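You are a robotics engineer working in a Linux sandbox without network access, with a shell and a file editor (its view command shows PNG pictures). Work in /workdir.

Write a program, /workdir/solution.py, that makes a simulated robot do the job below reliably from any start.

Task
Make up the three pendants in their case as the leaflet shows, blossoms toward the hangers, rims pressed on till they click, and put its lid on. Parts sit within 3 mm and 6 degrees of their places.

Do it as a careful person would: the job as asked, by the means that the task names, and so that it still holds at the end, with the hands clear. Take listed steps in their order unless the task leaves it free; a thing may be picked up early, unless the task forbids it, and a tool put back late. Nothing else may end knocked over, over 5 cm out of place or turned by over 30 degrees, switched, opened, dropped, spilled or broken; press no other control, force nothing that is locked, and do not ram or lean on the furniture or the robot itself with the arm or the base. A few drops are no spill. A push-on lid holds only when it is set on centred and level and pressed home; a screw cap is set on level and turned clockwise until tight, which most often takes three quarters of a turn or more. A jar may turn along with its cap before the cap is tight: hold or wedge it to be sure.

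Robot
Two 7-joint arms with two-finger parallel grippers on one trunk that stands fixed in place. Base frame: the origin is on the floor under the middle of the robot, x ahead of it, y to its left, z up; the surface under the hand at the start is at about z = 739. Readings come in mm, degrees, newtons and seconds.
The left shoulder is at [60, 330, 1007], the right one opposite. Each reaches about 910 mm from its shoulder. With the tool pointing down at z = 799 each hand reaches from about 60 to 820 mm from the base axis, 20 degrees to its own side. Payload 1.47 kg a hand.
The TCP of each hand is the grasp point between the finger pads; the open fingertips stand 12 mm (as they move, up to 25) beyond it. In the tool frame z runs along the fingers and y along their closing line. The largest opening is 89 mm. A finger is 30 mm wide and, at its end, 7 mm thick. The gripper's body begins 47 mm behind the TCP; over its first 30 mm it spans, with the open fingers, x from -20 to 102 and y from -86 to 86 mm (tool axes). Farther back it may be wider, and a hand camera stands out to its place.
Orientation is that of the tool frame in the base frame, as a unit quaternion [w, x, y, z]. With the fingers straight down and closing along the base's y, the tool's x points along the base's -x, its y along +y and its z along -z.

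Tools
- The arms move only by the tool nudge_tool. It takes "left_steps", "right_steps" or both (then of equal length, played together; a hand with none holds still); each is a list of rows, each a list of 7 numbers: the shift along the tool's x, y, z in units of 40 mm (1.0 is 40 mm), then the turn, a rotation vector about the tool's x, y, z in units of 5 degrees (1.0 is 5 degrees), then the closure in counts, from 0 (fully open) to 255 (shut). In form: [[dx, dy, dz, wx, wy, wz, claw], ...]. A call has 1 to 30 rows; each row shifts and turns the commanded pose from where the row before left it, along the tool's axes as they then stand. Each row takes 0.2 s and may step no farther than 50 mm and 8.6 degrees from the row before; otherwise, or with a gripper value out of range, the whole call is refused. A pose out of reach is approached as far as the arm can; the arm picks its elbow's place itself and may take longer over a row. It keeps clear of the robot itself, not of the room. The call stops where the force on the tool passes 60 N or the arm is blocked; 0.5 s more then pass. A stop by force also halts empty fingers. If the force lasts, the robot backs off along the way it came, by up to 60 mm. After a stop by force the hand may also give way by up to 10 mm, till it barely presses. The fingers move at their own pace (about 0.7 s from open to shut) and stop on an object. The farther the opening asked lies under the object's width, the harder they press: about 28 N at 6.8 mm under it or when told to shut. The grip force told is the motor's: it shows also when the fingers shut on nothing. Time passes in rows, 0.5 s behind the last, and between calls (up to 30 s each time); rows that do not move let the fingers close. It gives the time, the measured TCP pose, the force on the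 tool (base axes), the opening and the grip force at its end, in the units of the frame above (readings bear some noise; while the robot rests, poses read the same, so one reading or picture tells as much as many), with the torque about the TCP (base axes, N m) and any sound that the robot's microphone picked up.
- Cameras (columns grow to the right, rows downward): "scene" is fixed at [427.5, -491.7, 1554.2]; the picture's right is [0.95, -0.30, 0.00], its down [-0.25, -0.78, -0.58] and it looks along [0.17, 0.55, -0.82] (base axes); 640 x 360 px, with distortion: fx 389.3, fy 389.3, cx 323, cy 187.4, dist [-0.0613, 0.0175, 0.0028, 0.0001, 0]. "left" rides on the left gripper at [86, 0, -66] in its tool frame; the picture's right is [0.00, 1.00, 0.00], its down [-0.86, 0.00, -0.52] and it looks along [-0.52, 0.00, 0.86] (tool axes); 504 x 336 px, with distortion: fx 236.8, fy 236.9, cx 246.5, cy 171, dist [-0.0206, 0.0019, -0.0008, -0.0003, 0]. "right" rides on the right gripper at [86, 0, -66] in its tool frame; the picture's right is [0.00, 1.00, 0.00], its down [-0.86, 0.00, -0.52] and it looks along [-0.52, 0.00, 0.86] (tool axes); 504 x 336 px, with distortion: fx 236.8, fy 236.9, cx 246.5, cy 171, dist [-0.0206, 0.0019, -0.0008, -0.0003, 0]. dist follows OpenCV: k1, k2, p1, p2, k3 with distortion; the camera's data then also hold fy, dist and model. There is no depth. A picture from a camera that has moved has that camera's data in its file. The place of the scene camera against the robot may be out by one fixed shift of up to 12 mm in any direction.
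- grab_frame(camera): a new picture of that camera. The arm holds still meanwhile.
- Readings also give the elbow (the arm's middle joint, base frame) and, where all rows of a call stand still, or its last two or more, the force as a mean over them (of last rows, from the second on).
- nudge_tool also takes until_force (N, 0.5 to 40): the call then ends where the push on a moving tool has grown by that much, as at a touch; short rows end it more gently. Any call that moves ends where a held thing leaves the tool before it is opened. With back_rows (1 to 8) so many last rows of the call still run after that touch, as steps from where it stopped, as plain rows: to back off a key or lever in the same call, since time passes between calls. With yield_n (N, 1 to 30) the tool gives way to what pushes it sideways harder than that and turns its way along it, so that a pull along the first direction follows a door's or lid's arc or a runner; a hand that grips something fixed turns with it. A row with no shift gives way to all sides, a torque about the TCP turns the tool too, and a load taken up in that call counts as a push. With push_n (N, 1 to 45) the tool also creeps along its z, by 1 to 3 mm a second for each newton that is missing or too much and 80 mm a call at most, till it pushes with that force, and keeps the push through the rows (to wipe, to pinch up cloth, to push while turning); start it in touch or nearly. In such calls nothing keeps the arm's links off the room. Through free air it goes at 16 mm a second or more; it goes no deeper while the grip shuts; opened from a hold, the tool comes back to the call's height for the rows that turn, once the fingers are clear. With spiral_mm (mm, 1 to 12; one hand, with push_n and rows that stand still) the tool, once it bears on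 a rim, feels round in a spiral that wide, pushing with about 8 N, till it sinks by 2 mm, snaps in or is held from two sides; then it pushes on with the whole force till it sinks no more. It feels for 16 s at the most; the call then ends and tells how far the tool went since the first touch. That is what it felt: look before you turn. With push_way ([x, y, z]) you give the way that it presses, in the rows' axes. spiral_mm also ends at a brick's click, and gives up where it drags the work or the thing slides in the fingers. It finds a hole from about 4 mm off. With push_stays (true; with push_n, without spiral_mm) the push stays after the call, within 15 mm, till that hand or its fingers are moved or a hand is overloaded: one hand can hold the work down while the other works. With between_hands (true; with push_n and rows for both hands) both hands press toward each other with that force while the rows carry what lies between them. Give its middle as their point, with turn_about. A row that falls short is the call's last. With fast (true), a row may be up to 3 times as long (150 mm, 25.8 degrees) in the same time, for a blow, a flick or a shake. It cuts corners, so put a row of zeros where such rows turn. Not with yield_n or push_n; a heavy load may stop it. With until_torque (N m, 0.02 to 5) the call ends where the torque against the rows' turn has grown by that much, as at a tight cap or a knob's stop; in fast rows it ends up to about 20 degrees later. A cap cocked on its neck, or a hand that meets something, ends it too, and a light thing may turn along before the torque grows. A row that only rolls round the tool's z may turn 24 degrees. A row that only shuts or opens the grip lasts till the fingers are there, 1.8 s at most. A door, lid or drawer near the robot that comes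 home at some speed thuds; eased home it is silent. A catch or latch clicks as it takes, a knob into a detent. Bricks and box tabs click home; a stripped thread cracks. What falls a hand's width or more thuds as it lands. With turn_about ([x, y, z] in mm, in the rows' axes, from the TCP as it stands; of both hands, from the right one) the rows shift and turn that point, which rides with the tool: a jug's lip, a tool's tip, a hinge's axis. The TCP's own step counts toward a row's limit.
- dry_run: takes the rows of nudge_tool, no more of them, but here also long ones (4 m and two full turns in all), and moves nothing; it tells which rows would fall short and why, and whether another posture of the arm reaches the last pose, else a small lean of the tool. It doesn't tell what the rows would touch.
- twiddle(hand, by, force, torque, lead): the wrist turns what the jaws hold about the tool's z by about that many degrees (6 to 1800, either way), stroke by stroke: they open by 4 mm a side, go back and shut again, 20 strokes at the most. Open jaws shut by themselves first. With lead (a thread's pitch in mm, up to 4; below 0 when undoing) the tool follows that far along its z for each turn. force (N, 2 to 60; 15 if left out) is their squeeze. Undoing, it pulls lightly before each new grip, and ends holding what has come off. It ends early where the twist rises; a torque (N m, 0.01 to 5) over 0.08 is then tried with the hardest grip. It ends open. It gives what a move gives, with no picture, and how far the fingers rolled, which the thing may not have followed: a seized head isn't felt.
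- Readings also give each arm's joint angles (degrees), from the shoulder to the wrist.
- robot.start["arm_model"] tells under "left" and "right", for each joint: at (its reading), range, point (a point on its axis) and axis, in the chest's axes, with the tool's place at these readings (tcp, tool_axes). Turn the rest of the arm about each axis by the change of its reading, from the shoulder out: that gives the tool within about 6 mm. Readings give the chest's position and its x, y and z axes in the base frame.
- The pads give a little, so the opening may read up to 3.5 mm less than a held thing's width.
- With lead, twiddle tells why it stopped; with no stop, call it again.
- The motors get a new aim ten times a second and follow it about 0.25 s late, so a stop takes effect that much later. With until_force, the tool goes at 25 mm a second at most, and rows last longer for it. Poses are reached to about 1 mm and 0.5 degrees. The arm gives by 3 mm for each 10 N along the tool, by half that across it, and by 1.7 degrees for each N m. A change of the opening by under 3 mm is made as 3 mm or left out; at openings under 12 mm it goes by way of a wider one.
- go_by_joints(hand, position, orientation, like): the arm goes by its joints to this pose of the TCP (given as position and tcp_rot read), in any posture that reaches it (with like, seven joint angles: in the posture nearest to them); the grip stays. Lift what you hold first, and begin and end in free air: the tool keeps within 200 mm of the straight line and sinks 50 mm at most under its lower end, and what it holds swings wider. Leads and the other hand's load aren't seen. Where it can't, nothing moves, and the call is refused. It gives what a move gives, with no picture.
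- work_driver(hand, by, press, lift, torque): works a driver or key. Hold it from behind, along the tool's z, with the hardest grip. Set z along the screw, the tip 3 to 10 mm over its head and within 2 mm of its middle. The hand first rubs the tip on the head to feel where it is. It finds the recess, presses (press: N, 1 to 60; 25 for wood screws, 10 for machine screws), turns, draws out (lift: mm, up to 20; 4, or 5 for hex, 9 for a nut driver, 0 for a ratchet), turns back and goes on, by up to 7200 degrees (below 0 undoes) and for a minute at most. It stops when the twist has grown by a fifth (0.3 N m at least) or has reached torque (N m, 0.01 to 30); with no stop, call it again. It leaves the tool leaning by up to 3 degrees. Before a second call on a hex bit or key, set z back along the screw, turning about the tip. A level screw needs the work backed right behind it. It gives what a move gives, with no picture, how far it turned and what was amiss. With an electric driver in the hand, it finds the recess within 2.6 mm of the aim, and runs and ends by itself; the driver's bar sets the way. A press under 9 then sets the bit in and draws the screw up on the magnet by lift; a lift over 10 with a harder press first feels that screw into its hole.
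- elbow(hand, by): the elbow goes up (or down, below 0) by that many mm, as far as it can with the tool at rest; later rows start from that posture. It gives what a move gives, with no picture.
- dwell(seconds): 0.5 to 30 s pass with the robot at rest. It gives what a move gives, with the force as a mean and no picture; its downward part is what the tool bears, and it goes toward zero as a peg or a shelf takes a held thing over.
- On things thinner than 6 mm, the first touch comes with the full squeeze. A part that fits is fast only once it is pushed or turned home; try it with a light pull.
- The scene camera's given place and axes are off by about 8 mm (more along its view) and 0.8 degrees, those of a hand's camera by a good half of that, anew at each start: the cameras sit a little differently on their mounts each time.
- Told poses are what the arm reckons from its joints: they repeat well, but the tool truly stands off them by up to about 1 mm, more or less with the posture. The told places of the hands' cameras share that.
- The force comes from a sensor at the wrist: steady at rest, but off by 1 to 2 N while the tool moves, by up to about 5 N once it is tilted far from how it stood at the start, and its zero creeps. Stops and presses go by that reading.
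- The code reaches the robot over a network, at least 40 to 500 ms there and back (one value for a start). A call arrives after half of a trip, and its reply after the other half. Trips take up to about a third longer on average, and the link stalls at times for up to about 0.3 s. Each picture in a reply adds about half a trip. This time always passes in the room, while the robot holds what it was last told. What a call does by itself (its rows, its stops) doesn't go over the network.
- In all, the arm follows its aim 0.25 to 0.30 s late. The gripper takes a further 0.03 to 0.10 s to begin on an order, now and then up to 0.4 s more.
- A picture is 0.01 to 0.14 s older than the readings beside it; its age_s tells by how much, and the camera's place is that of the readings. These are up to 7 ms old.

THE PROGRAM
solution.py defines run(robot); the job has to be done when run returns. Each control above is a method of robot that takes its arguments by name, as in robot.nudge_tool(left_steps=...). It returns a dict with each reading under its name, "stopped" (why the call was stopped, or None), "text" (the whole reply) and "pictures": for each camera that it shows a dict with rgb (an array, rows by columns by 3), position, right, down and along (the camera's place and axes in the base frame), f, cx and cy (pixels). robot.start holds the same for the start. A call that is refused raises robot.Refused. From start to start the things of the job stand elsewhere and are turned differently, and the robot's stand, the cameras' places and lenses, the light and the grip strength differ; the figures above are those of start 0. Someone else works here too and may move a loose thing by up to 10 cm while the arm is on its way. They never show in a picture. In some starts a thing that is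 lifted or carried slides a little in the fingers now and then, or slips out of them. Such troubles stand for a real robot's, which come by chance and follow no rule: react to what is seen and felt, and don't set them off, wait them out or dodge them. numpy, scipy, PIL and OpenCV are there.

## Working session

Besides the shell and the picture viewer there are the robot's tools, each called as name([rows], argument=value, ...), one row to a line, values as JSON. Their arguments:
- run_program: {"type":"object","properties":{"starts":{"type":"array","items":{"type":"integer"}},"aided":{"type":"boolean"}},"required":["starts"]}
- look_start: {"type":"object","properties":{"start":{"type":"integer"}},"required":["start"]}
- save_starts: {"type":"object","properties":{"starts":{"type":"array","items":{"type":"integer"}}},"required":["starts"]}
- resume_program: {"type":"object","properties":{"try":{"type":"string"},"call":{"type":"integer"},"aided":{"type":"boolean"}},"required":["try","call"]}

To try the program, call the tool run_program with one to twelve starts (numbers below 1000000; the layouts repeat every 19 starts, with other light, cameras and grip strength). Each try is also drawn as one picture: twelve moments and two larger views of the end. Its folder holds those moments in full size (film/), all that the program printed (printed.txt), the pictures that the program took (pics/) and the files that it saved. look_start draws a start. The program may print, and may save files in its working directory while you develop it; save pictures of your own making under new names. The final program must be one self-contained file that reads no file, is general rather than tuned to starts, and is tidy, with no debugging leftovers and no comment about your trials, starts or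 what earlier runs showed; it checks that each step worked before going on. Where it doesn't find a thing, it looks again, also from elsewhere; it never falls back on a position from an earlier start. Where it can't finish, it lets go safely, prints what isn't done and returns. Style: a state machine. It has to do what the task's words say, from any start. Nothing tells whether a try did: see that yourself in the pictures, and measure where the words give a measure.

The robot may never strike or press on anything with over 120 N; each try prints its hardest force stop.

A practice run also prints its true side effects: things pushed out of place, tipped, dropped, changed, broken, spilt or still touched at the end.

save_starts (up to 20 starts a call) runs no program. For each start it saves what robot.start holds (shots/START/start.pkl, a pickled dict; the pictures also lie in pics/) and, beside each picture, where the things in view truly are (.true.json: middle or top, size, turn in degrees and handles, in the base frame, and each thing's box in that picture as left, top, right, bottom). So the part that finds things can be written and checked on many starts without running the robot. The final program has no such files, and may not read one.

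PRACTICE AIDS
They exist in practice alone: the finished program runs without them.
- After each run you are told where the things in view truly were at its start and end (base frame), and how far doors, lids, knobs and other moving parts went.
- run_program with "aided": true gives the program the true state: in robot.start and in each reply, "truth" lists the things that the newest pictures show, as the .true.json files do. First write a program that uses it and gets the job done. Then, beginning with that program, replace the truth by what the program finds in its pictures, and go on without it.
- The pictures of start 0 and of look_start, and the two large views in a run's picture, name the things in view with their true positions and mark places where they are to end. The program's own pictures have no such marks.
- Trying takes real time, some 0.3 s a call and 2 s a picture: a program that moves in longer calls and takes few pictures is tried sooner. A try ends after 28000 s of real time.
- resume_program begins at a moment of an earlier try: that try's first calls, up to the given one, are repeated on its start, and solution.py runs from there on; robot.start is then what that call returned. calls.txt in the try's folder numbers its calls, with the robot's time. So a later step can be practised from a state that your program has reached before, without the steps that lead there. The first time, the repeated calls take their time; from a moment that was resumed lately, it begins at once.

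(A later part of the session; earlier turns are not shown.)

run_program(starts=[203,204,206,207,208,209,210,211,212,213,214,215], aided=true)

```text
start 203: the program did not end by itself; ended at 147 s after 80 calls; force stops 0; side effects: pd setting oval is still touched; picture: runs/030_start203/film.png
truly, at the start (base frame, mm): pendant case middle [613.0, 33.0, 746.0], turned -87.0 degrees; oval brass setting middle [742.0, 311.0, 737.0], turned -67.0 degrees; oval picture glass middle [617.0, -136.0, 739.0], turned -60.0 degrees; round brass setting middle [488.0, -48.0, 737.0], turned -101.0 degrees; round picture glass middle [445.0, 284.0, 739.0], turned 61.0 degrees; square brass setting middle [644.0, 266.0, 737.0], turned 74.0 degrees; square picture glass middle [532.0, 252.0, 739.0], turned 8.0 degrees; glazed case lid middle [753.0, -35.0, 757.0], turned 106.0 degrees; oval bronze rim middle [755.0, -219.0, 738.0], turned 98.0 degrees; round bronze rim middle [502.0, -192.0, 738.0], turned -92.0 degrees; square bronze rim middle [518.0, 124.0, 738.0], turned -159.0 degrees; purple painted pane middle [582.0, -386.0, 784.0], turned -90.0 degrees; blue painted pane middle [623.0, -386.0, 784.0], turned -90.0 degrees; red painted pane middle [665.0, -386.0, 784.0], turned -90.0 degrees; pane rack middle [644.0, -386.0, 746.0], turned -90.0 degrees; yellow painted pane middle [707.0, -387.0, 784.0], turned -90.0 degrees
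truly, at the end (base frame, mm): pendant case middle [613.0, 33.0, 746.0], turned -87.0 degrees; oval brass setting middle [564.0, 98.0, 790.0], turned -87.0 degrees; round brass setting middle [488.0, -48.0, 737.0], turned -101.0 degrees; round picture glass middle [445.0, 284.0, 739.0], turned 61.0 degrees; square brass setting middle [644.0, 266.0, 737.0], turned 74.0 degrees; square picture glass middle [532.0, 252.0, 739.0], turned 8.0 degrees; glazed case lid middle [753.0, -35.0, 757.0], turned 106.0 degrees; oval bronze rim middle [755.0, -219.0, 738.0], turned 98.0 degrees; round bronze rim middle [502.0, -192.0, 738.0], turned -92.0 degrees; square bronze rim middle [518.0, 124.0, 738.0], turned -159.0 degrees; purple painted pane middle [582.0, -386.0, 784.0], turned -90.0 degrees; blue painted pane middle [623.0, -386.0, 784.0], turned -90.0 degrees; pendant leaflet middle [946.0, 57.0, 866.0], turned -89.0 degrees; red painted pane middle [665.0, -386.0, 784.0], turned -90.0 degrees; pane rack middle [644.0, -386.0, 746.0], turned -90.0 degrees; lantern base middle [649.0, -551.0, 795.0], turned -90.0 degrees
truly, parts that move: brown carton right bottom flap turns from 90 (shut) to 0 (open) degrees: -0 at the start, -0 to -0 on the way, -0 at the end

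start 204: the program did not end by itself; ended at 623 s after 296 calls; force stops 0; side effects: none; picture: runs/030_start204/film.png
truly, at the start (base frame, mm): pendant case middle [592.0, -27.0, 751.0], turned -94.0 degrees; oval brass setting middle [467.0, -7.0, 742.0], turned 132.0 degrees; oval picture glass middle [420.0, -178.0, 744.0], turned 70.0 degrees; round brass setting middle [468.0, -88.0, 742.0], turned -107.0 degrees; round picture glass middle [849.0, 178.0, 744.0], turned -5.0 degrees; square brass setting middle [690.0, 227.0, 742.0], turned 132.0 degrees; square picture glass middle [494.0, 71.0, 744.0], turned 164.0 degrees; glazed case lid middle [753.0, -18.0, 763.0], turned -76.0 degrees; oval bronze rim middle [705.0, -188.0, 743.0], turned -134.0 degrees; round bronze rim middle [628.0, -322.0, 743.0], turned 109.0 degrees; square bronze rim middle [422.0, 180.0, 743.0], turned 176.0 degrees; purple painted pane middle [543.0, -455.0, 788.0], turned -96.0 degrees; blue painted pane middle [583.0, -459.0, 788.0], turned -96.0 degrees; red painted pane middle [624.0, -464.0, 788.0], turned -96.0 degrees; yellow painted pane middle [664.0, -468.0, 788.0], turned -96.0 degrees; pane rack middle [604.0, -462.0, 751.0], turned -96.0 degrees
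truly, at the end (base frame, mm): pendant case middle [593.0, -25.0, 751.0], turned -94.0 degrees; oval brass setting middle [598.0, 45.0, 764.0], turned -94.0 degrees; oval picture glass middle [591.0, 45.0, 770.0], turned -93.0 degrees; round brass setting middle [593.0, -25.0, 764.0], turned -94.0 degrees; round picture glass middle [587.0, -24.0, 770.0], turned -94.0 degrees; square brass setting middle [589.0, -94.0, 764.0], turned -94.0 degrees; square picture glass middle [582.0, -93.0, 770.0], turned -94.0 degrees; glazed case lid middle [594.0, -25.0, 778.0], turned -94.0 degrees; oval bronze rim middle [591.0, 45.0, 770.0], turned -94.0 degrees; round bronze rim middle [587.0, -24.0, 770.0], turned 135.0 degrees; square bronze rim middle [582.0, -93.0, 770.0], turned 177.0 degrees; pendant leaflet middle [963.0, -63.0, 871.0], turned -96.0 degrees; purple painted pane middle [543.0, -455.0, 788.0], turned -96.0 degrees; pane rack middle [604.0, -462.0, 751.0], turned -96.0 degrees; yellow painted pane middle [664.0, -468.0, 788.0], turned -96.0 degrees
truly, parts that move: brown carton right bottom flap turns from 90 (shut) to 0 (open) degrees: -0 at the start, -0 to -0 on the way, -0 at the end; brown carton right wall turns from 90 (shut) to 0 (open) degrees: 2 at the start, 2 to 2 on the way, 2 at the end; brown carton right top flap turns from 90 (shut) to 0 (open) degrees: -0 at the start, -0 to -0 on the way, -0 at the end

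start 206: the program did not end by itself; ended at 129 s after 70 calls; force stops 0; side effects: none; picture: runs/030_start206/film.png
truly, at the start (base frame, mm): pendant case middle [480.0, -144.0, 755.0], turned -130.0 degrees; oval brass setting middle [613.0, 101.0, 746.0], turned -143.0 degrees; oval picture glass middle [582.0, -353.0, 748.0], turned -62.0 degrees; round brass setting middle [316.0, -206.0, 746.0], turned 61.0 degrees; round picture glass middle [713.0, -210.0, 748.0], turned -106.0 degrees; square brass setting middle [521.0, 149.0, 746.0], turned 150.0 degrees; square picture glass middle [458.0, 69.0, 748.0], turned 62.0 degrees; glazed case lid middle [733.0, -28.0, 766.0], turned 88.0 degrees; oval bronze rim middle [641.0, -256.0, 747.0], turned -86.0 degrees; round bronze rim middle [488.0, -379.0, 747.0], turned 20.0 degrees; square bronze rim middle [699.0, 175.0, 747.0], turned -167.0 degrees; purple painted pane middle [525.0, -562.0, 790.0], turned -91.0 degrees; blue painted pane middle [565.0, -563.0, 790.0], turned -91.0 degrees; red painted pane middle [605.0, -563.0, 790.0], turned -91.0 degrees; pane rack middle [585.0, -563.0, 754.0], turned -91.0 degrees; yellow painted pane middle [645.0, -564.0, 790.0], turned -91.0 degrees
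truly, at the end (base frame, mm): pendant case middle [480.0, -144.0, 755.0], turned -130.0 degrees; oval brass setting middle [613.0, 101.0, 746.0], turned -143.0 degrees; oval picture glass middle [582.0, -353.0, 748.0], turned -62.0 degrees; round brass setting middle [316.0, -206.0, 746.0], turned 61.0 degrees; round picture glass middle [713.0, -210.0, 748.0], turned -106.0 degrees; square brass setting middle [521.0, 149.0, 746.0], turned 150.0 degrees; square picture glass middle [458.0, 69.0, 748.0], turned 62.0 degrees; glazed case lid middle [733.0, -28.0, 766.0], turned 88.0 degrees; oval bronze rim middle [641.0, -256.0, 747.0], turned -86.0 degrees; round bronze rim middle [488.0, -379.0, 747.0], turned 20.0 degrees; square bronze rim middle [699.0, 175.0, 747.0], turned -167.0 degrees; pane rack middle [585.0, -563.0, 754.0], turned -91.0 degrees; yellow painted pane middle [645.0, -564.0, 790.0], turned -91.0 degrees; pendant leaflet middle [904.0, -132.0, 874.0], turned -91.0 degrees
truly, parts that move: brown carton right bottom flap turns from 90 (shut) to 0 (open) degrees: -0 at the start, -0 to -0 on the way, -0 at the end; brown carton back bottom flap turns from 90 (shut) to 0 (open) degrees: 0 at the start, 0 to 0 on the way, 0 at the end; brown carton right wall turns from 90 (shut) to 0 (open) degrees: 2 at the start, 2 to 2 on the way, 2 at the end; brown carton back wall turns from 90 (shut) to 0 (open) degrees: 178 at the start, 178 to 178 on the way, 178 at the end; brown carton right top flap turns from 90 (shut) to 0 (open) degrees: -0 at the start, -0 to -0 on the way, -0 at the end; brown carton back top flap turns from 90 (shut) to 0 (open) degrees: 0 at the start, 0 to 0 on the way, 0 at the end

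start 207: the program ran to its end; ended at 700 s after 309 calls; force stops 0; side effects: none; picture: runs/030_start207/film.png
truly, at the start (base frame, mm): pendant case middle [567.0, -2.0, 754.0], turned -81.0 degrees; oval brass setting middle [582.0, 202.0, 745.0], turned -142.0 degrees; oval picture glass middle [443.0, -25.0, 747.0], turned 87.0 degrees; round brass setting middle [434.0, -144.0, 745.0], turned 146.0 degrees; round picture glass middle [335.0, 7.0, 747.0], turned 179.0 degrees; square brass setting middle [399.0, 127.0, 745.0], turned -36.0 degrees; square picture glass middle [715.0, 291.0, 747.0], turned 125.0 degrees; glazed case lid middle [711.0, -57.0, 765.0], turned 95.0 degrees; oval bronze rim middle [493.0, -312.0, 746.0], turned -83.0 degrees; round bronze rim middle [612.0, -330.0, 746.0], turned -86.0 degrees; square bronze rim middle [708.0, 172.0, 746.0], turned 84.0 degrees; red tape gun middle [560.0, 441.0, 770.0], turned 11.0 degrees; purple painted pane middle [596.0, -478.0, 790.0], turned -84.0 degrees; blue painted pane middle [636.0, -473.0, 790.0], turned -84.0 degrees
truly, at the end (base frame, mm): pendant case middle [567.0, -2.0, 754.0], turned -81.0 degrees; oval brass setting middle [557.0, 65.0, 767.0], turned -82.0 degrees; oval picture glass middle [551.0, 64.0, 772.0], turned -82.0 degrees; round brass setting middle [567.0, -2.0, 767.0], turned -81.0 degrees; round picture glass middle [560.0, -4.0, 772.0], turned -82.0 degrees; square brass setting middle [578.0, -69.0, 767.0], turned -81.0 degrees; square picture glass middle [572.0, -69.0, 772.0], turned -81.0 degrees; glazed case lid middle [567.0, -2.0, 780.0], turned 99.0 degrees; oval bronze rim middle [551.0, 64.0, 772.0], turned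 -81.0 degrees; round bronze rim middle [561.0, -3.0, 772.0], turned -50.0 degrees; square bronze rim middle [572.0, -70.0, 772.0], turned 99.0 degrees; brown carton back bottom flap middle [415.0, 639.0, 752.0], turned to 0.0 degrees (shut 90.0, open 0.0); purple painted pane middle [596.0, -478.0, 790.0], turned -84.0 degrees; red tape gun middle [560.0, 441.0, 770.0], turned 11.0 degrees; brown carton back wall middle [503.0, 649.0, 752.0], turned to 178.0 degrees (shut 90.0, open 0.0); blue painted pane middle [636.0, -473.0, 790.0], turned -84.0 degrees
truly, parts that move: brown carton right bottom flap turns from 90 (shut) to 0 (open) degrees: -0 at the start, -0 to -0 on the way, -0 at the end; brown carton back bottom flap turns from 90 (shut) to 0 (open) degrees: 0 at the start, 0 to 0 on the way, 0 at the end; brown carton right wall turns from 90 (shut) to 0 (open) degrees: 2 at the start, 2 to 2 on the way, 2 at the end; brown carton back wall turns from 90 (shut) to 0 (open) degrees: 178 at the start, 178 to 178 on the way, 178 at the end; brown carton right top flap turns from 90 (shut) to 0 (open) degrees: -0 at the start, -0 to -0 on the way, -0 at the end; brown carton back top flap turns from 90 (shut) to 0 (open) degrees: 0 at the start, 0 to 0 on the way, 0 at the end
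pick: the fingers did not close on the round rim
The pendants are made up and the lid is on.

start 208: the program did not end by itself; ended at 161 s after 80 calls; force stops 0; side effects: pd setting oval is still touched; picture: runs/030_start208/film.png
truly, at the start (base frame, mm): pendant case middle [644.0, 131.0, 757.0], turned -87.0 degrees; oval brass setting middle [548.0, 358.0, 748.0], turned -56.0 degrees; oval picture glass middle [676.0, -53.0, 750.0], turned 157.0 degrees; round brass setting middle [402.0, -25.0, 748.0], turned 141.0 degrees; round picture glass middle [533.0, 107.0, 750.0], turned 123.0 degrees; square brass setting middle [819.0, 308.0, 748.0], turned 41.0 degrees; square picture glass middle [500.0, 211.0, 750.0], turned 163.0 degrees; glazed case lid middle [787.0, 130.0, 767.0], turned -94.0 degrees; oval bronze rim middle [522.0, -199.0, 749.0], turned 101.0 degrees; round bronze rim middle [531.0, 7.0, 749.0], turned 85.0 degrees; square bronze rim middle [728.0, 289.0, 749.0], turned -34.0 degrees; purple painted pane middle [602.0, -303.0, 792.0], turned -92.0 degrees; blue painted pane middle [641.0, -305.0, 792.0], turned -92.0 degrees; red painted pane middle [680.0, -306.0, 792.0], turned -92.0 degrees; pane rack middle [661.0, -305.0, 756.0], turned -92.0 degrees; yellow painted pane middle [719.0, -307.0, 792.0], turned -92.0 degrees
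truly, at the end (base frame, mm): pendant case middle [644.0, 131.0, 757.0], turned -87.0 degrees; oval brass setting middle [596.0, 195.0, 801.0], turned -87.0 degrees; round brass setting middle [402.0, -25.0, 748.0], turned 141.0 degrees; round picture glass middle [533.0, 107.0, 750.0], turned 123.0 degrees; square brass setting middle [819.0, 308.0, 748.0], turned 41.0 degrees; square picture glass middle [500.0, 211.0, 750.0], turned 163.0 degrees; glazed case lid middle [787.0, 130.0, 767.0], turned -94.0 degrees; oval bronze rim middle [522.0, -199.0, 749.0], turned 101.0 degrees; round bronze rim middle [531.0, 7.0, 749.0], turned 85.0 degrees; square bronze rim middle [728.0, 289.0, 749.0], turned -34.0 degrees; purple painted pane middle [602.0, -303.0, 792.0], turned -92.0 degrees; pendant leaflet middle [970.0, 184.0, 877.0], turned -95.0 degrees; lantern base middle [660.0, -470.0, 806.0], turned -92.0 degrees; blue painted pane middle [641.0, -305.0, 792.0], turned -92.0 degrees; red painted pane middle [680.0, -306.0, 792.0], turned -92.0 degrees; pane rack middle [661.0, -305.0, 756.0], turned -92.0 degrees

start 209: the program ran to its end; ended at 822 s after 317 calls; force stops 0; side effects: none; picture: runs/030_start209/film.png
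truly, at the start (base frame, mm): pendant case middle [591.0, 15.0, 751.0], turned -89.0 degrees; oval brass setting middle [484.0, 48.0, 743.0], turned -98.0 degrees; oval picture glass middle [553.0, -183.0, 744.0], turned -114.0 degrees; round brass setting middle [456.0, -110.0, 743.0], turned 94.0 degrees; round picture glass middle [439.0, 236.0, 744.0], turned -178.0 degrees; square brass setting middle [634.0, 245.0, 743.0], turned -83.0 degrees; square picture glass middle [495.0, 261.0, 744.0], turned -100.0 degrees; glazed case lid middle [710.0, 13.0, 762.0], turned -84.0 degrees; oval bronze rim middle [728.0, -224.0, 743.0], turned 156.0 degrees; round bronze rim middle [486.0, -266.0, 743.0], turned -9.0 degrees; square bronze rim middle [699.0, 164.0, 743.0], turned -107.0 degrees; purple painted pane middle [580.0, -404.0, 786.0], turned -86.0 degrees; blue painted pane middle [619.0, -401.0, 786.0], turned -86.0 degrees; red painted pane middle [658.0, -399.0, 786.0], turned -86.0 degrees; pane rack middle [639.0, -400.0, 751.0], turned -86.0 degrees; yellow painted pane middle [697.0, -396.0, 786.0], turned -86.0 degrees
truly, at the end (base frame, mm): pendant case middle [586.0, 14.0, 751.0], turned -89.0 degrees; oval brass setting middle [586.0, 80.0, 764.0], turned -90.0 degrees; oval picture glass middle [580.0, 80.0, 769.0], turned -89.0 degrees; round brass setting middle [587.0, 15.0, 764.0], turned -90.0 degrees; round picture glass middle [580.0, 16.0, 769.0], turned -90.0 degrees; square brass setting middle [588.0, -52.0, 764.0], turned -89.0 degrees; square picture glass middle [582.0, -52.0, 769.0], turned -89.0 degrees; glazed case lid middle [586.0, 15.0, 777.0], turned -89.0 degrees; oval bronze rim middle [580.0, 80.0, 769.0],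 turned 90.0 degrees; round bronze rim middle [581.0, 15.0, 769.0], turned 21.0 degrees; square bronze rim middle [582.0, -52.0, 769.0], turned -180.0 degrees; purple painted pane middle [580.0, -404.0, 786.0], turned -86.0 degrees; red tape gun middle [582.0, 516.0, 768.0], turned 9.0 degrees; blue painted pane middle [619.0, -401.0, 786.0], turned -86.0 degrees; red painted pane middle [658.0, -399.0, 786.0], turned -86.0 degrees; pane rack middle [639.0, -400.0, 751.0], turned -86.0 degrees
truly, parts that move: brown carton right bottom flap turns from 90 (shut) to 0 (open) degrees: -0 at the start, -0 to -0 on the way, -0 at the end; brown carton back bottom flap turns from 90 (shut) to 0 (open) degrees: 0 at the start, 0 to 0 on the way, 0 at the end
insert: the lid did not go down
The pendants are made up and the lid is on.

start 210: the program ran to its end; ended at 832 s after 378 calls; force stops 0; side effects: none; picture: runs/030_start210/film.png
truly, at the start (base frame, mm): pendant case middle [603.0, -6.0, 761.0], turned -88.0 degrees; oval brass setting middle [606.0, 241.0, 752.0], turned 68.0 degrees; oval picture glass middle [454.0, -37.0, 754.0], turned 162.0 degrees; round brass setting middle [549.0, -194.0, 752.0], turned -117.0 degrees; round picture glass middle [435.0, 94.0, 754.0], turned 102.0 degrees; square brass setting middle [777.0, 287.0, 752.0], turned 178.0 degrees; square picture glass middle [491.0, 30.0, 754.0], turned 54.0 degrees; glazed case lid middle [755.0, -53.0, 772.0], turned -86.0 degrees; oval bronze rim middle [681.0, -279.0, 753.0], turned -88.0 degrees; round bronze rim middle [487.0, -340.0, 753.0], turned -28.0 degrees; square bronze rim middle [537.0, 330.0, 753.0], turned -63.0 degrees; purple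 painted pane middle [569.0, -407.0, 796.0], turned -92.0 degrees; blue painted pane middle [609.0, -409.0, 796.0], turned -92.0 degrees; red painted pane middle [648.0, -410.0, 796.0], turned -92.0 degrees; pane rack middle [628.0, -410.0, 760.0], turned -92.0 degrees; yellow painted pane middle [687.0, -412.0, 796.0], turned -92.0 degrees
truly, at the end (base frame, mm): pendant case middle [606.0, -9.0, 761.0], turned -88.0 degrees; oval brass setting middle [605.0, 59.0, 774.0], turned -88.0 degrees; oval picture glass middle [598.0, 58.0, 779.0], turned -86.0 degrees; round brass setting middle [607.0, -10.0, 774.0], turned -85.0 degrees; round picture glass middle [600.0, -10.0, 779.0], turned -88.0 degrees; square brass setting middle [610.0, -76.0, 774.0], turned -88.0 degrees; square picture glass middle [603.0, -77.0, 779.0], turned -88.0 degrees; glazed case lid middle [606.0, -9.0, 788.0], turned -88.0 degrees; oval bronze rim middle [598.0, 58.0, 779.0], turned -87.0 degrees; round bronze rim middle [601.0, -10.0, 779.0], turned -25.0 degrees; square bronze rim middle [603.0, -77.0, 779.0], turned 2.0 degrees; purple painted pane middle [569.0, -407.0, 796.0], turned -92.0 degrees; blue painted pane middle [609.0, -409.0, 796.0], turned -92.0 degrees; red painted pane middle [648.0, -410.0, 796.0], turned -92.0 degrees; pane rack middle [628.0, -410.0, 760.0], turned -92.0 degrees; lantern base middle [627.0, -575.0, 810.0], turned -92.0 degrees
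truly, parts that move: brown carton right wall turns from 90 (shut) to 0 (open) degrees: 2 at the start, 2 to 2 on the way, 2 at the end
check: the square glass does not seem to sit in its place
The pendants are made up and the lid is on.

start 211: the program ran to its end; ended at 1001 s after 406 calls; force stops 0; side effects: none; picture: runs/030_start211/film.png
truly, at the start (base frame, mm): pendant case middle [477.0, -191.0, 761.0], turned -87.0 degrees; oval brass setting middle [641.0, -37.0, 752.0], turned 63.0 degrees; oval picture glass middle [550.0, -496.0, 754.0], turned 165.0 degrees; round brass setting middle [383.0, -360.0, 752.0], turned -120.0 degrees; round picture glass middle [500.0, 67.0, 754.0], turned -160.0 degrees; square brass setting middle [759.0, -85.0, 752.0], turned 93.0 degrees; square picture glass middle [740.0, -23.0, 754.0], turned -8.0 degrees; glazed case lid middle [718.0, -239.0, 772.0], turned 85.0 degrees; oval bronze rim middle [607.0, -441.0, 753.0], turned 87.0 degrees; round bronze rim middle [596.0, -344.0, 753.0], turned 16.0 degrees; square bronze rim middle [521.0, -9.0, 753.0], turned -129.0 degrees; purple painted pane middle [518.0, -595.0, 797.0], turned -95.0 degrees; blue painted pane middle [557.0, -599.0, 797.0], turned -95.0 degrees; red painted pane middle [597.0, -602.0, 797.0], turned -95.0 degrees; pane rack middle [577.0, -600.0, 761.0], turned -95.0 degrees; yellow painted pane middle [637.0, -605.0, 797.0], turned -95.0 degrees
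truly, at the end (base frame, mm): pendant case middle [476.0, -191.0, 761.0], turned -87.0 degrees; oval picture glass middle [468.0, -125.0, 779.0], turned -89.0 degrees; round brass setting middle [476.0, -192.0, 773.0], turned -88.0 degrees; round picture glass middle [470.0, -192.0, 779.0], turned -88.0 degrees; square brass setting middle [480.0, -257.0, 773.0], turned -87.0 degrees; square picture glass middle [474.0, -257.0, 779.0], turned -87.0 degrees; glazed case lid middle [477.0, -192.0, 787.0], turned 93.0 degrees; oval bronze rim middle [468.0, -125.0, 778.0], turned 92.0 degrees; round bronze rim middle [470.0, -192.0, 778.0], turned 18.0 degrees; square bronze rim middle [474.0, -257.0, 778.0], turned -177.0 degrees; purple painted pane middle [518.0, -595.0, 797.0], turned -95.0 degrees; blue painted pane middle [557.0, -599.0, 797.0], turned -95.0 degrees; brown carton back bottom flap middle [552.0, 536.0, 759.0], turned to 0.0 degrees (shut 90.0, open 0.0); red painted pane middle [597.0, -602.0, 797.0], turned -95.0 degrees; pane rack middle [577.0, -600.0, 761.0], turned -95.0 degrees; yellow painted pane middle [637.0, -605.0, 797.0], turned -95.0 degrees
truly, parts that move: brown carton right wall turns from 90 (shut) to 0 (open) degrees: 2 at the start, 2 to 2 on the way, 2 at the end; brown carton right bottom flap turns from 90 (shut) to 0 (open) degrees: -0 at the start, -0 to -0 on the way, -0 at the end; brown carton back bottom flap turns from 90 (shut) to 0 (open) degrees: 0 at the start, 0 to 0 on the way, 0 at the end; brown carton back wall turns from 90 (shut) to 0 (open) degrees: 178 at the start, 178 to 178 on the way, 178 at the end; brown carton back top flap turns from 90 (shut) to 0 (open) degrees: 0 at the start, 0 to 0 on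 the way, 0 at the end; brown carton right top flap turns from 90 (shut) to 0 (open) degrees: -0 at the start, -0 to -0 on the way, -0 at the end
insert: something slipped out of the right hand
aim: something slipped out of the right hand
aim: something slipped out of the right hand
The pendants are made up and the lid is on.

start 212: the program did not end by itself; ended at 625 s after 330 calls; force stops 0; side effects: none; picture: runs/030_start212/film.png
truly, at the start (base frame, mm): pendant case middle [569.0, -35.0, 759.0], turned -87.0 degrees; oval brass setting middle [426.0, -101.0, 751.0], turned -54.0 degrees; oval picture glass middle [453.0, 14.0, 753.0], turned 25.0 degrees; round brass setting middle [311.0, -235.0, 751.0], turned 172.0 degrees; round picture glass middle [604.0, 199.0, 753.0], turned 55.0 degrees; square brass setting middle [424.0, 96.0, 751.0], turned -26.0 degrees; square picture glass middle [694.0, 160.0, 753.0], turned -120.0 degrees; glazed case lid middle [692.0, -13.0, 770.0], turned -85.0 degrees; oval bronze rim middle [704.0, -319.0, 752.0], turned 90.0 degrees; round bronze rim middle [643.0, -253.0, 752.0], turned 39.0 degrees; square bronze rim middle [674.0, 243.0, 752.0], turned -130.0 degrees; red tape gun middle [594.0, 424.0, 776.0], turned 6.0 degrees; purple painted pane middle [551.0, -494.0, 797.0], turned -89.0 degrees; blue painted pane middle [592.0, -493.0, 797.0], turned -89.0 degrees; red painted pane middle [634.0, -492.0, 797.0], turned -89.0 degrees; pane rack middle [613.0, -493.0, 760.0], turned -89.0 degrees
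truly, at the end (base frame, mm): pendant case middle [537.0, -99.0, 759.0], turned -87.0 degrees; oval brass setting middle [534.0, -34.0, 772.0], turned -87.0 degrees; oval picture glass middle [528.0, -34.0, 777.0], turned -86.0 degrees; round brass setting middle [538.0, -100.0, 772.0], turned -85.0 degrees; round picture glass middle [531.0, -101.0, 777.0], turned -85.0 degrees; square brass setting middle [542.0, -164.0, 772.0], turned -86.0 degrees; square picture glass middle [536.0, -164.0, 777.0], turned -86.0 degrees; glazed case lid middle [538.0, -100.0, 785.0], turned -87.0 degrees; oval bronze rim middle [528.0, -34.0, 777.0], turned 92.0 degrees; round bronze rim middle [532.0, -100.0, 777.0], turned 76.0 degrees; square bronze rim middle [536.0, -165.0, 777.0], turned -86.0 degrees; brown carton back bottom flap middle [467.0, 634.0, 758.0], turned to 0.0 degrees (shut 90.0, open 0.0); red tape gun middle [594.0, 424.0, 776.0], turned 6.0 degrees; brown carton back wall middle [555.0, 636.0, 758.0], turned to 178.0 degrees (shut 90.0, open 0.0); pendant leaflet middle [900.0, -90.0, 880.0], turned -92.0 degrees; red painted pane middle [634.0, -492.0, 797.0], turned -89.0 degrees
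truly, parts that move: brown carton right bottom flap turns from 90 (shut) to 0 (open) degrees: -0 at the start, -0 to -0 on the way, -0 at the end; brown carton back bottom flap turns from 90 (shut) to 0 (open) degrees: 0 at the start, 0 to 0 on the way, 0 at the end; brown carton right wall turns from 90 (shut) to 0 (open) degrees: 2 at the start, 2 to 2 on the way, 2 at the end; brown carton right top flap turns from 90 (shut) to 0 (open) degrees: -0 at the start, -0 to -0 on the way, -0 at the end; brown carton back top flap turns from 90 (shut) to 0 (open) degrees: 0 at the start, 0 to 0 on the way, 0 at the end; brown carton back wall turns from 90 (shut) to 0 (open) degrees: 178 at the start, 178 to 178 on the way, 178 at the end
calibrate: the case is not where it was

start 213: the program ran to its end; ended at 699 s after 336 calls; force stops 0; side effects: none; picture: runs/030_start213/film.png
truly, at the start (base frame, mm): pendant case middle [595.0, -38.0, 751.0], turned -93.0 degrees; oval brass setting middle [610.0, 281.0, 743.0], turned -100.0 degrees; oval picture glass middle [473.0, -207.0, 744.0], turned 83.0 degrees; round brass setting middle [391.0, -303.0, 743.0], turned 93.0 degrees; round picture glass middle [665.0, 162.0, 744.0], turned -19.0 degrees; square brass setting middle [497.0, 77.0, 743.0], turned 74.0 degrees; square picture glass middle [558.0, 168.0, 744.0], turned -31.0 degrees; glazed case lid middle [733.0, -104.0, 762.0], turned -79.0 degrees; oval bronze rim middle [479.0, -283.0, 743.0], turned -173.0 degrees; round bronze rim middle [661.0, -318.0, 743.0], turned -35.0 degrees; square bronze rim middle [790.0, 237.0, 743.0], turned 23.0 degrees; red tape gun middle [666.0, 442.0, 768.0], turned 0.0 degrees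; purple painted pane middle [524.0, -466.0, 789.0], turned -95.0 degrees; blue painted pane middle [565.0, -470.0, 789.0], turned -95.0 degrees; red painted pane middle [606.0, -473.0, 789.0], turned -95.0 degrees; pane rack middle [585.0, -471.0, 752.0], turned -95.0 degrees
truly, at the end (base frame, mm): pendant case middle [596.0, -38.0, 751.0], turned -93.0 degrees; oval brass setting middle [600.0, 27.0, 763.0], turned -94.0 degrees; oval picture glass middle [594.0, 27.0, 769.0], turned -93.0 degrees; round brass setting middle [596.0, -37.0, 763.0], turned -94.0 degrees; round picture glass middle [590.0, -36.0, 769.0], turned -94.0 degrees; square brass setting middle [593.0, -103.0, 763.0], turned -94.0 degrees; square picture glass middle [587.0, -103.0, 769.0], turned -94.0 degrees; glazed case lid middle [596.0, -38.0, 777.0], turned -93.0 degrees; oval bronze rim middle [594.0, 28.0, 769.0], turned 87.0 degrees; round bronze rim middle [590.0, -37.0, 769.0], turned -10.0 degrees; square bronze rim middle [587.0, -103.0, 769.0], turned -5.0 degrees; purple painted pane middle [524.0, -466.0, 789.0], turned -95.0 degrees; blue painted pane middle [565.0, -470.0, 789.0], turned -95.0 degrees; red painted pane middle [606.0, -473.0, 789.0], turned -95.0 degrees; pane rack middle [585.0, -471.0, 752.0], turned -95.0 degrees; yellow painted pane middle [647.0, -477.0, 789.0], turned -95.0 degrees
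truly, parts that move: brown carton right bottom flap turns from 90 (shut) to 0 (open) degrees: -0 at the start, -0 to -0 on the way, -0 at the end; brown carton back bottom flap turns from 90 (shut) to 0 (open) degrees: 0 at the start, 0 to 0 on the way, 0 at the end; brown carton right top flap turns from 90 (shut) to 0 (open) degrees: -0 at the start, -0 to -0 on the way, -0 at the end; brown carton back wall turns from 90 (shut) to 0 (open) degrees: 178 at the start, 178 to 178 on the way, 178 at the end
The pendants are made up and the lid is on.

start 214: the program ran to its end; ended at 706 s after 330 calls; force stops 0; side effects: none; picture: runs/030_start214/film.png
truly, at the start (base frame, mm): pendant case middle [625.0, 47.0, 748.0], turned -91.0 degrees; oval brass setting middle [837.0, 302.0, 739.0], turned 36.0 degrees; oval picture glass middle [511.0, 35.0, 741.0], turned -82.0 degrees; round brass setting middle [401.0, -80.0, 739.0], turned -62.0 degrees; round picture glass middle [519.0, 118.0, 741.0], turned 10.0 degrees; square brass setting middle [670.0, 390.0, 739.0], turned -26.0 degrees; square picture glass middle [486.0, 232.0, 741.0], turned -130.0 degrees; glazed case lid middle [770.0, -5.0, 759.0], turned -95.0 degrees; oval bronze rim middle [704.0, -234.0, 740.0], turned -139.0 degrees; round bronze rim middle [492.0, -98.0, 740.0], turned 77.0 degrees; square bronze rim middle [732.0, 205.0, 740.0], turned 53.0 degrees; purple painted pane middle [545.0, -342.0, 786.0], turned -97.0 degrees; blue painted pane middle [587.0, -347.0, 786.0], turned -97.0 degrees
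truly, at the end (base frame, mm): pendant case middle [625.0, 47.0, 748.0], turned -91.0 degrees; oval brass setting middle [627.0, 116.0, 760.0], turned -91.0 degrees; oval picture glass middle [621.0, 116.0, 766.0], turned -92.0 degrees; round brass setting middle [626.0, 48.0, 760.0], turned -92.0 degrees; round picture glass middle [620.0, 48.0, 766.0], turned -92.0 degrees; square brass setting middle [624.0, -21.0, 760.0], turned -91.0 degrees; square picture glass middle [618.0, -20.0, 766.0], turned -92.0 degrees; glazed case lid middle [625.0, 46.0, 774.0], turned -91.0 degrees; oval bronze rim middle [621.0, 116.0, 766.0], turned -91.0 degrees; round bronze rim middle [620.0, 48.0, 766.0], turned 75.0 degrees; square bronze rim middle [618.0, -21.0, 766.0], turned 88.0 degrees; purple painted pane middle [545.0, -342.0, 786.0], turned -97.0 degrees; blue painted pane middle [587.0, -347.0, 786.0], turned -97.0 degrees; red painted pane middle [628.0, -352.0, 786.0], turned -97.0 degrees; pane rack middle [607.0, -350.0, 748.0], turned -97.0 degrees; yellow painted pane middle [670.0, -357.0, 786.0], turned -97.0 degrees
truly, parts that move: brown carton right wall turns from 90 (shut) to 0 (open) degrees: 2 at the start, 2 to 2 on the way, 2 at the end; brown carton back wall turns from 90 (shut) to 0 (open) degrees: 178 at the start, 178 to 178 on the way, 178 at the end; brown carton right bottom flap turns from 90 (shut) to 0 (open) degrees: -0 at the start, -0 to -0 on the way, -0 at the end
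The pendants are made up and the lid is on.

start 215: the program did not end by itself; ended at 165 s after 70 calls; force stops 0; side effects: none; picture: runs/030_start215/film.png
truly, at the start (base frame, mm): pendant case middle [568.0, 23.0, 746.0], turned -89.0 degrees; oval brass setting middle [467.0, 265.0, 738.0], turned 180.0 degrees; oval picture glass middle [557.0, -140.0, 740.0], turned -11.0 degrees; round brass setting middle [473.0, -178.0, 738.0], turned 111.0 degrees; round picture glass middle [549.0, 273.0, 740.0], turned 133.0 degrees; square brass setting middle [748.0, 198.0, 738.0], turned -145.0 degrees; square picture glass middle [669.0, 171.0, 740.0], turned 177.0 degrees; glazed case lid middle [696.0, -14.0, 757.0], turned -86.0 degrees; oval bronze rim middle [688.0, -189.0, 739.0], turned -92.0 degrees; round bronze rim middle [574.0, -232.0, 739.0], turned -148.0 degrees; square bronze rim middle [572.0, 190.0, 739.0], turned -1.0 degrees; purple painted pane middle [558.0, -389.0, 783.0], turned -87.0 degrees; red tape gun middle [579.0, 530.0, 763.0], turned 8.0 degrees; blue painted pane middle [598.0, -387.0, 783.0], turned -87.0 degrees; red painted pane middle [639.0, -385.0, 783.0], turned -87.0 degrees; pane rack middle [619.0, -386.0, 747.0], turned -87.0 degrees
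truly, at the end (base frame, mm): pendant case middle [568.0, 23.0, 746.0], turned -89.0 degrees; oval brass setting middle [467.0, 265.0, 738.0], turned 180.0 degrees; oval picture glass middle [557.0, -140.0, 740.0], turned -11.0 degrees; round brass setting middle [473.0, -178.0, 738.0], turned 111.0 degrees; round picture glass middle [549.0, 273.0, 740.0], turned 133.0 degrees; square brass setting middle [748.0, 198.0, 738.0], turned -145.0 degrees; square picture glass middle [669.0, 171.0, 740.0], turned 177.0 degrees; glazed case lid middle [696.0, -14.0, 757.0], turned -86.0 degrees; oval bronze rim middle [688.0, -189.0, 739.0], turned -92.0 degrees; round bronze rim middle [574.0, -232.0, 739.0], turned -148.0 degrees; square bronze rim middle [572.0, 190.0, 739.0], turned -1.0 degrees; purple painted pane middle [558.0, -389.0, 783.0], turned -87.0 degrees; blue painted pane middle [598.0, -387.0, 783.0], turned -87.0 degrees; pendant leaflet middle [904.0, 65.0, 867.0], turned -87.0 degrees; red painted pane middle [639.0, -385.0, 783.0], turned -87.0 degrees; pane rack middle [619.0, -386.0, 747.0], turned -87.0 degrees
truly, parts that move: brown carton right bottom flap turns from 90 (shut) to 0 (open) degrees: -0 at the start, -0 to -0 on the way, -0 at the end; brown carton back bottom flap turns from 90 (shut) to 0 (open) degrees: 0 at the start, 0 to 0 on the way, 0 at the end
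```

```bash
cd /workdir; free -m; nproc; ls runs | tail -20; for s in 203 208 206 215 204 212; do echo == $s; ls runs/030_start$s | head -20; tail -3 runs/030_start$s/printed.txt; tail -3 runs/030_start$s/log.txt; tail -2 runs/030_start$s/calls.txt; done; dmesg 2>/dev/null | tail
```

```text
               total        used        free      shared  buff/cache   available
Mem:            3984         366        3416          13         432        3618
Swap:              0           0           0
2
028_start201
028_start202
028_start203
028_start204
028_start205
029_start202
029_start203
029_start204
030_start203
030_start204
030_start206
030_start207
030_start208
030_start209
030_start210
030_start211
030_start212
030_start213
030_start214
030_start215
== 203
calls.txt
film
film.png
log.txt
pics
printed.txt
solution.py
    fit refind_held 0.24 [556.76, 97.37, 779.29] yaw -89.1 tilt 0.6 moved [0.01, 0.03, 0.25] -0.4
    fit refind_case 0.63 [613.65, 33.49, 733.19] yaw -86.7 tilt 0.0 moved [0.53, 0.28, 0.0] -0.0
    fit refind_case 0.63 [613.65, 33.49, 733.19] yaw -86.7 tilt 0.0 moved [0.53, 0.28, 0.0] -0.0
79 146.4 s nudge_tool
80 146.5 s grab_frame
== 208
calls.txt
film
film.png
log.txt
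pics
printed.txt
solution.py
    fit refind_held 0.21 [588.11, 195.27, 790.06] yaw -84.6 tilt 1.5 moved [-0.07, 0.06, 0.46] 2.2
    fit refind_case 0.61 [644.65, 131.28, 744.4] yaw -87.2 tilt 0.0 moved [0.16, 0.15, 0.57] -0.1
    fit refind_case 0.61 [644.65, 131.28, 744.4] yaw -87.2 tilt 0.0 moved [0.16, 0.15, 0.57] -0.1
79 160.8 s nudge_tool
80 161.0 s grab_frame
== 206
calls.txt
film
film.png
log.txt
pics
printed.txt
solution.py
    sight 0.6 [480.8, -144.8, 742.6] -129.6
    69 128.4 nu l 6  [467.0, -154.5, 838.4] F [0.6, -0.3, 0.9]  w 0.0 q [20, 45, 48, 92, -62, 62, -78]  
    shot 31
69 128.4 s nudge_tool
70 128.6 s grab_frame
== 215
calls.txt
film
film.png
log.txt
pics
printed.txt
solution.py
    fit find_things 0.05 [561.0, 515.48, 733.97] yaw 175.4 tilt 0.0 moved [0.0, -1.02, 0.19] 0.4
    fit find_things 0.2 [634.6, 459.81, 734.02] yaw -178.0 tilt 0.0 moved [0.6, -1.19, 0.24] 2.0
    fit find_things 0.07 [637.35, -376.34, 733.61] yaw 9.8 tilt 0.0 moved [0.35, -0.84, -0.17] -0.2
69 164.1 s nudge_tool
70 164.8 s grab_frame
== 204
calls.txt
film
film.png
log.txt
pics
printed.txt
solution.py
    shot 86
    fit refind_case 0.47 [592.94, -24.68, 737.41] yaw -94.0 tilt 0.0 moved [-0.47, 0.56, -0.0] 0.1
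    fit refind_case 0.47 [592.94, -24.68, 737.41] yaw -94.0 tilt 0.0 moved [0.53, -0.44, -0.0] 0.1
295 623.0 s nudge_tool
296 623.3 s grab_frame
== 212
calls.txt
film
film.png
log.txt
pics
printed.txt
solution.py
calibrate: the case is not where it was
    shot 101
    fit refind_case 0.42 [537.06, -99.16, 747.07] yaw -86.9 tilt 0.0 moved [-0.36, 0.03, -0.0] 0.1
    fit refind_case 0.42 [537.06, -99.16, 747.07] yaw -86.9 tilt 0.0 moved [-0.36, 0.03, -0.0] 0.1
329 624.8 s nudge_tool
330 625.0 s grab_frame
```

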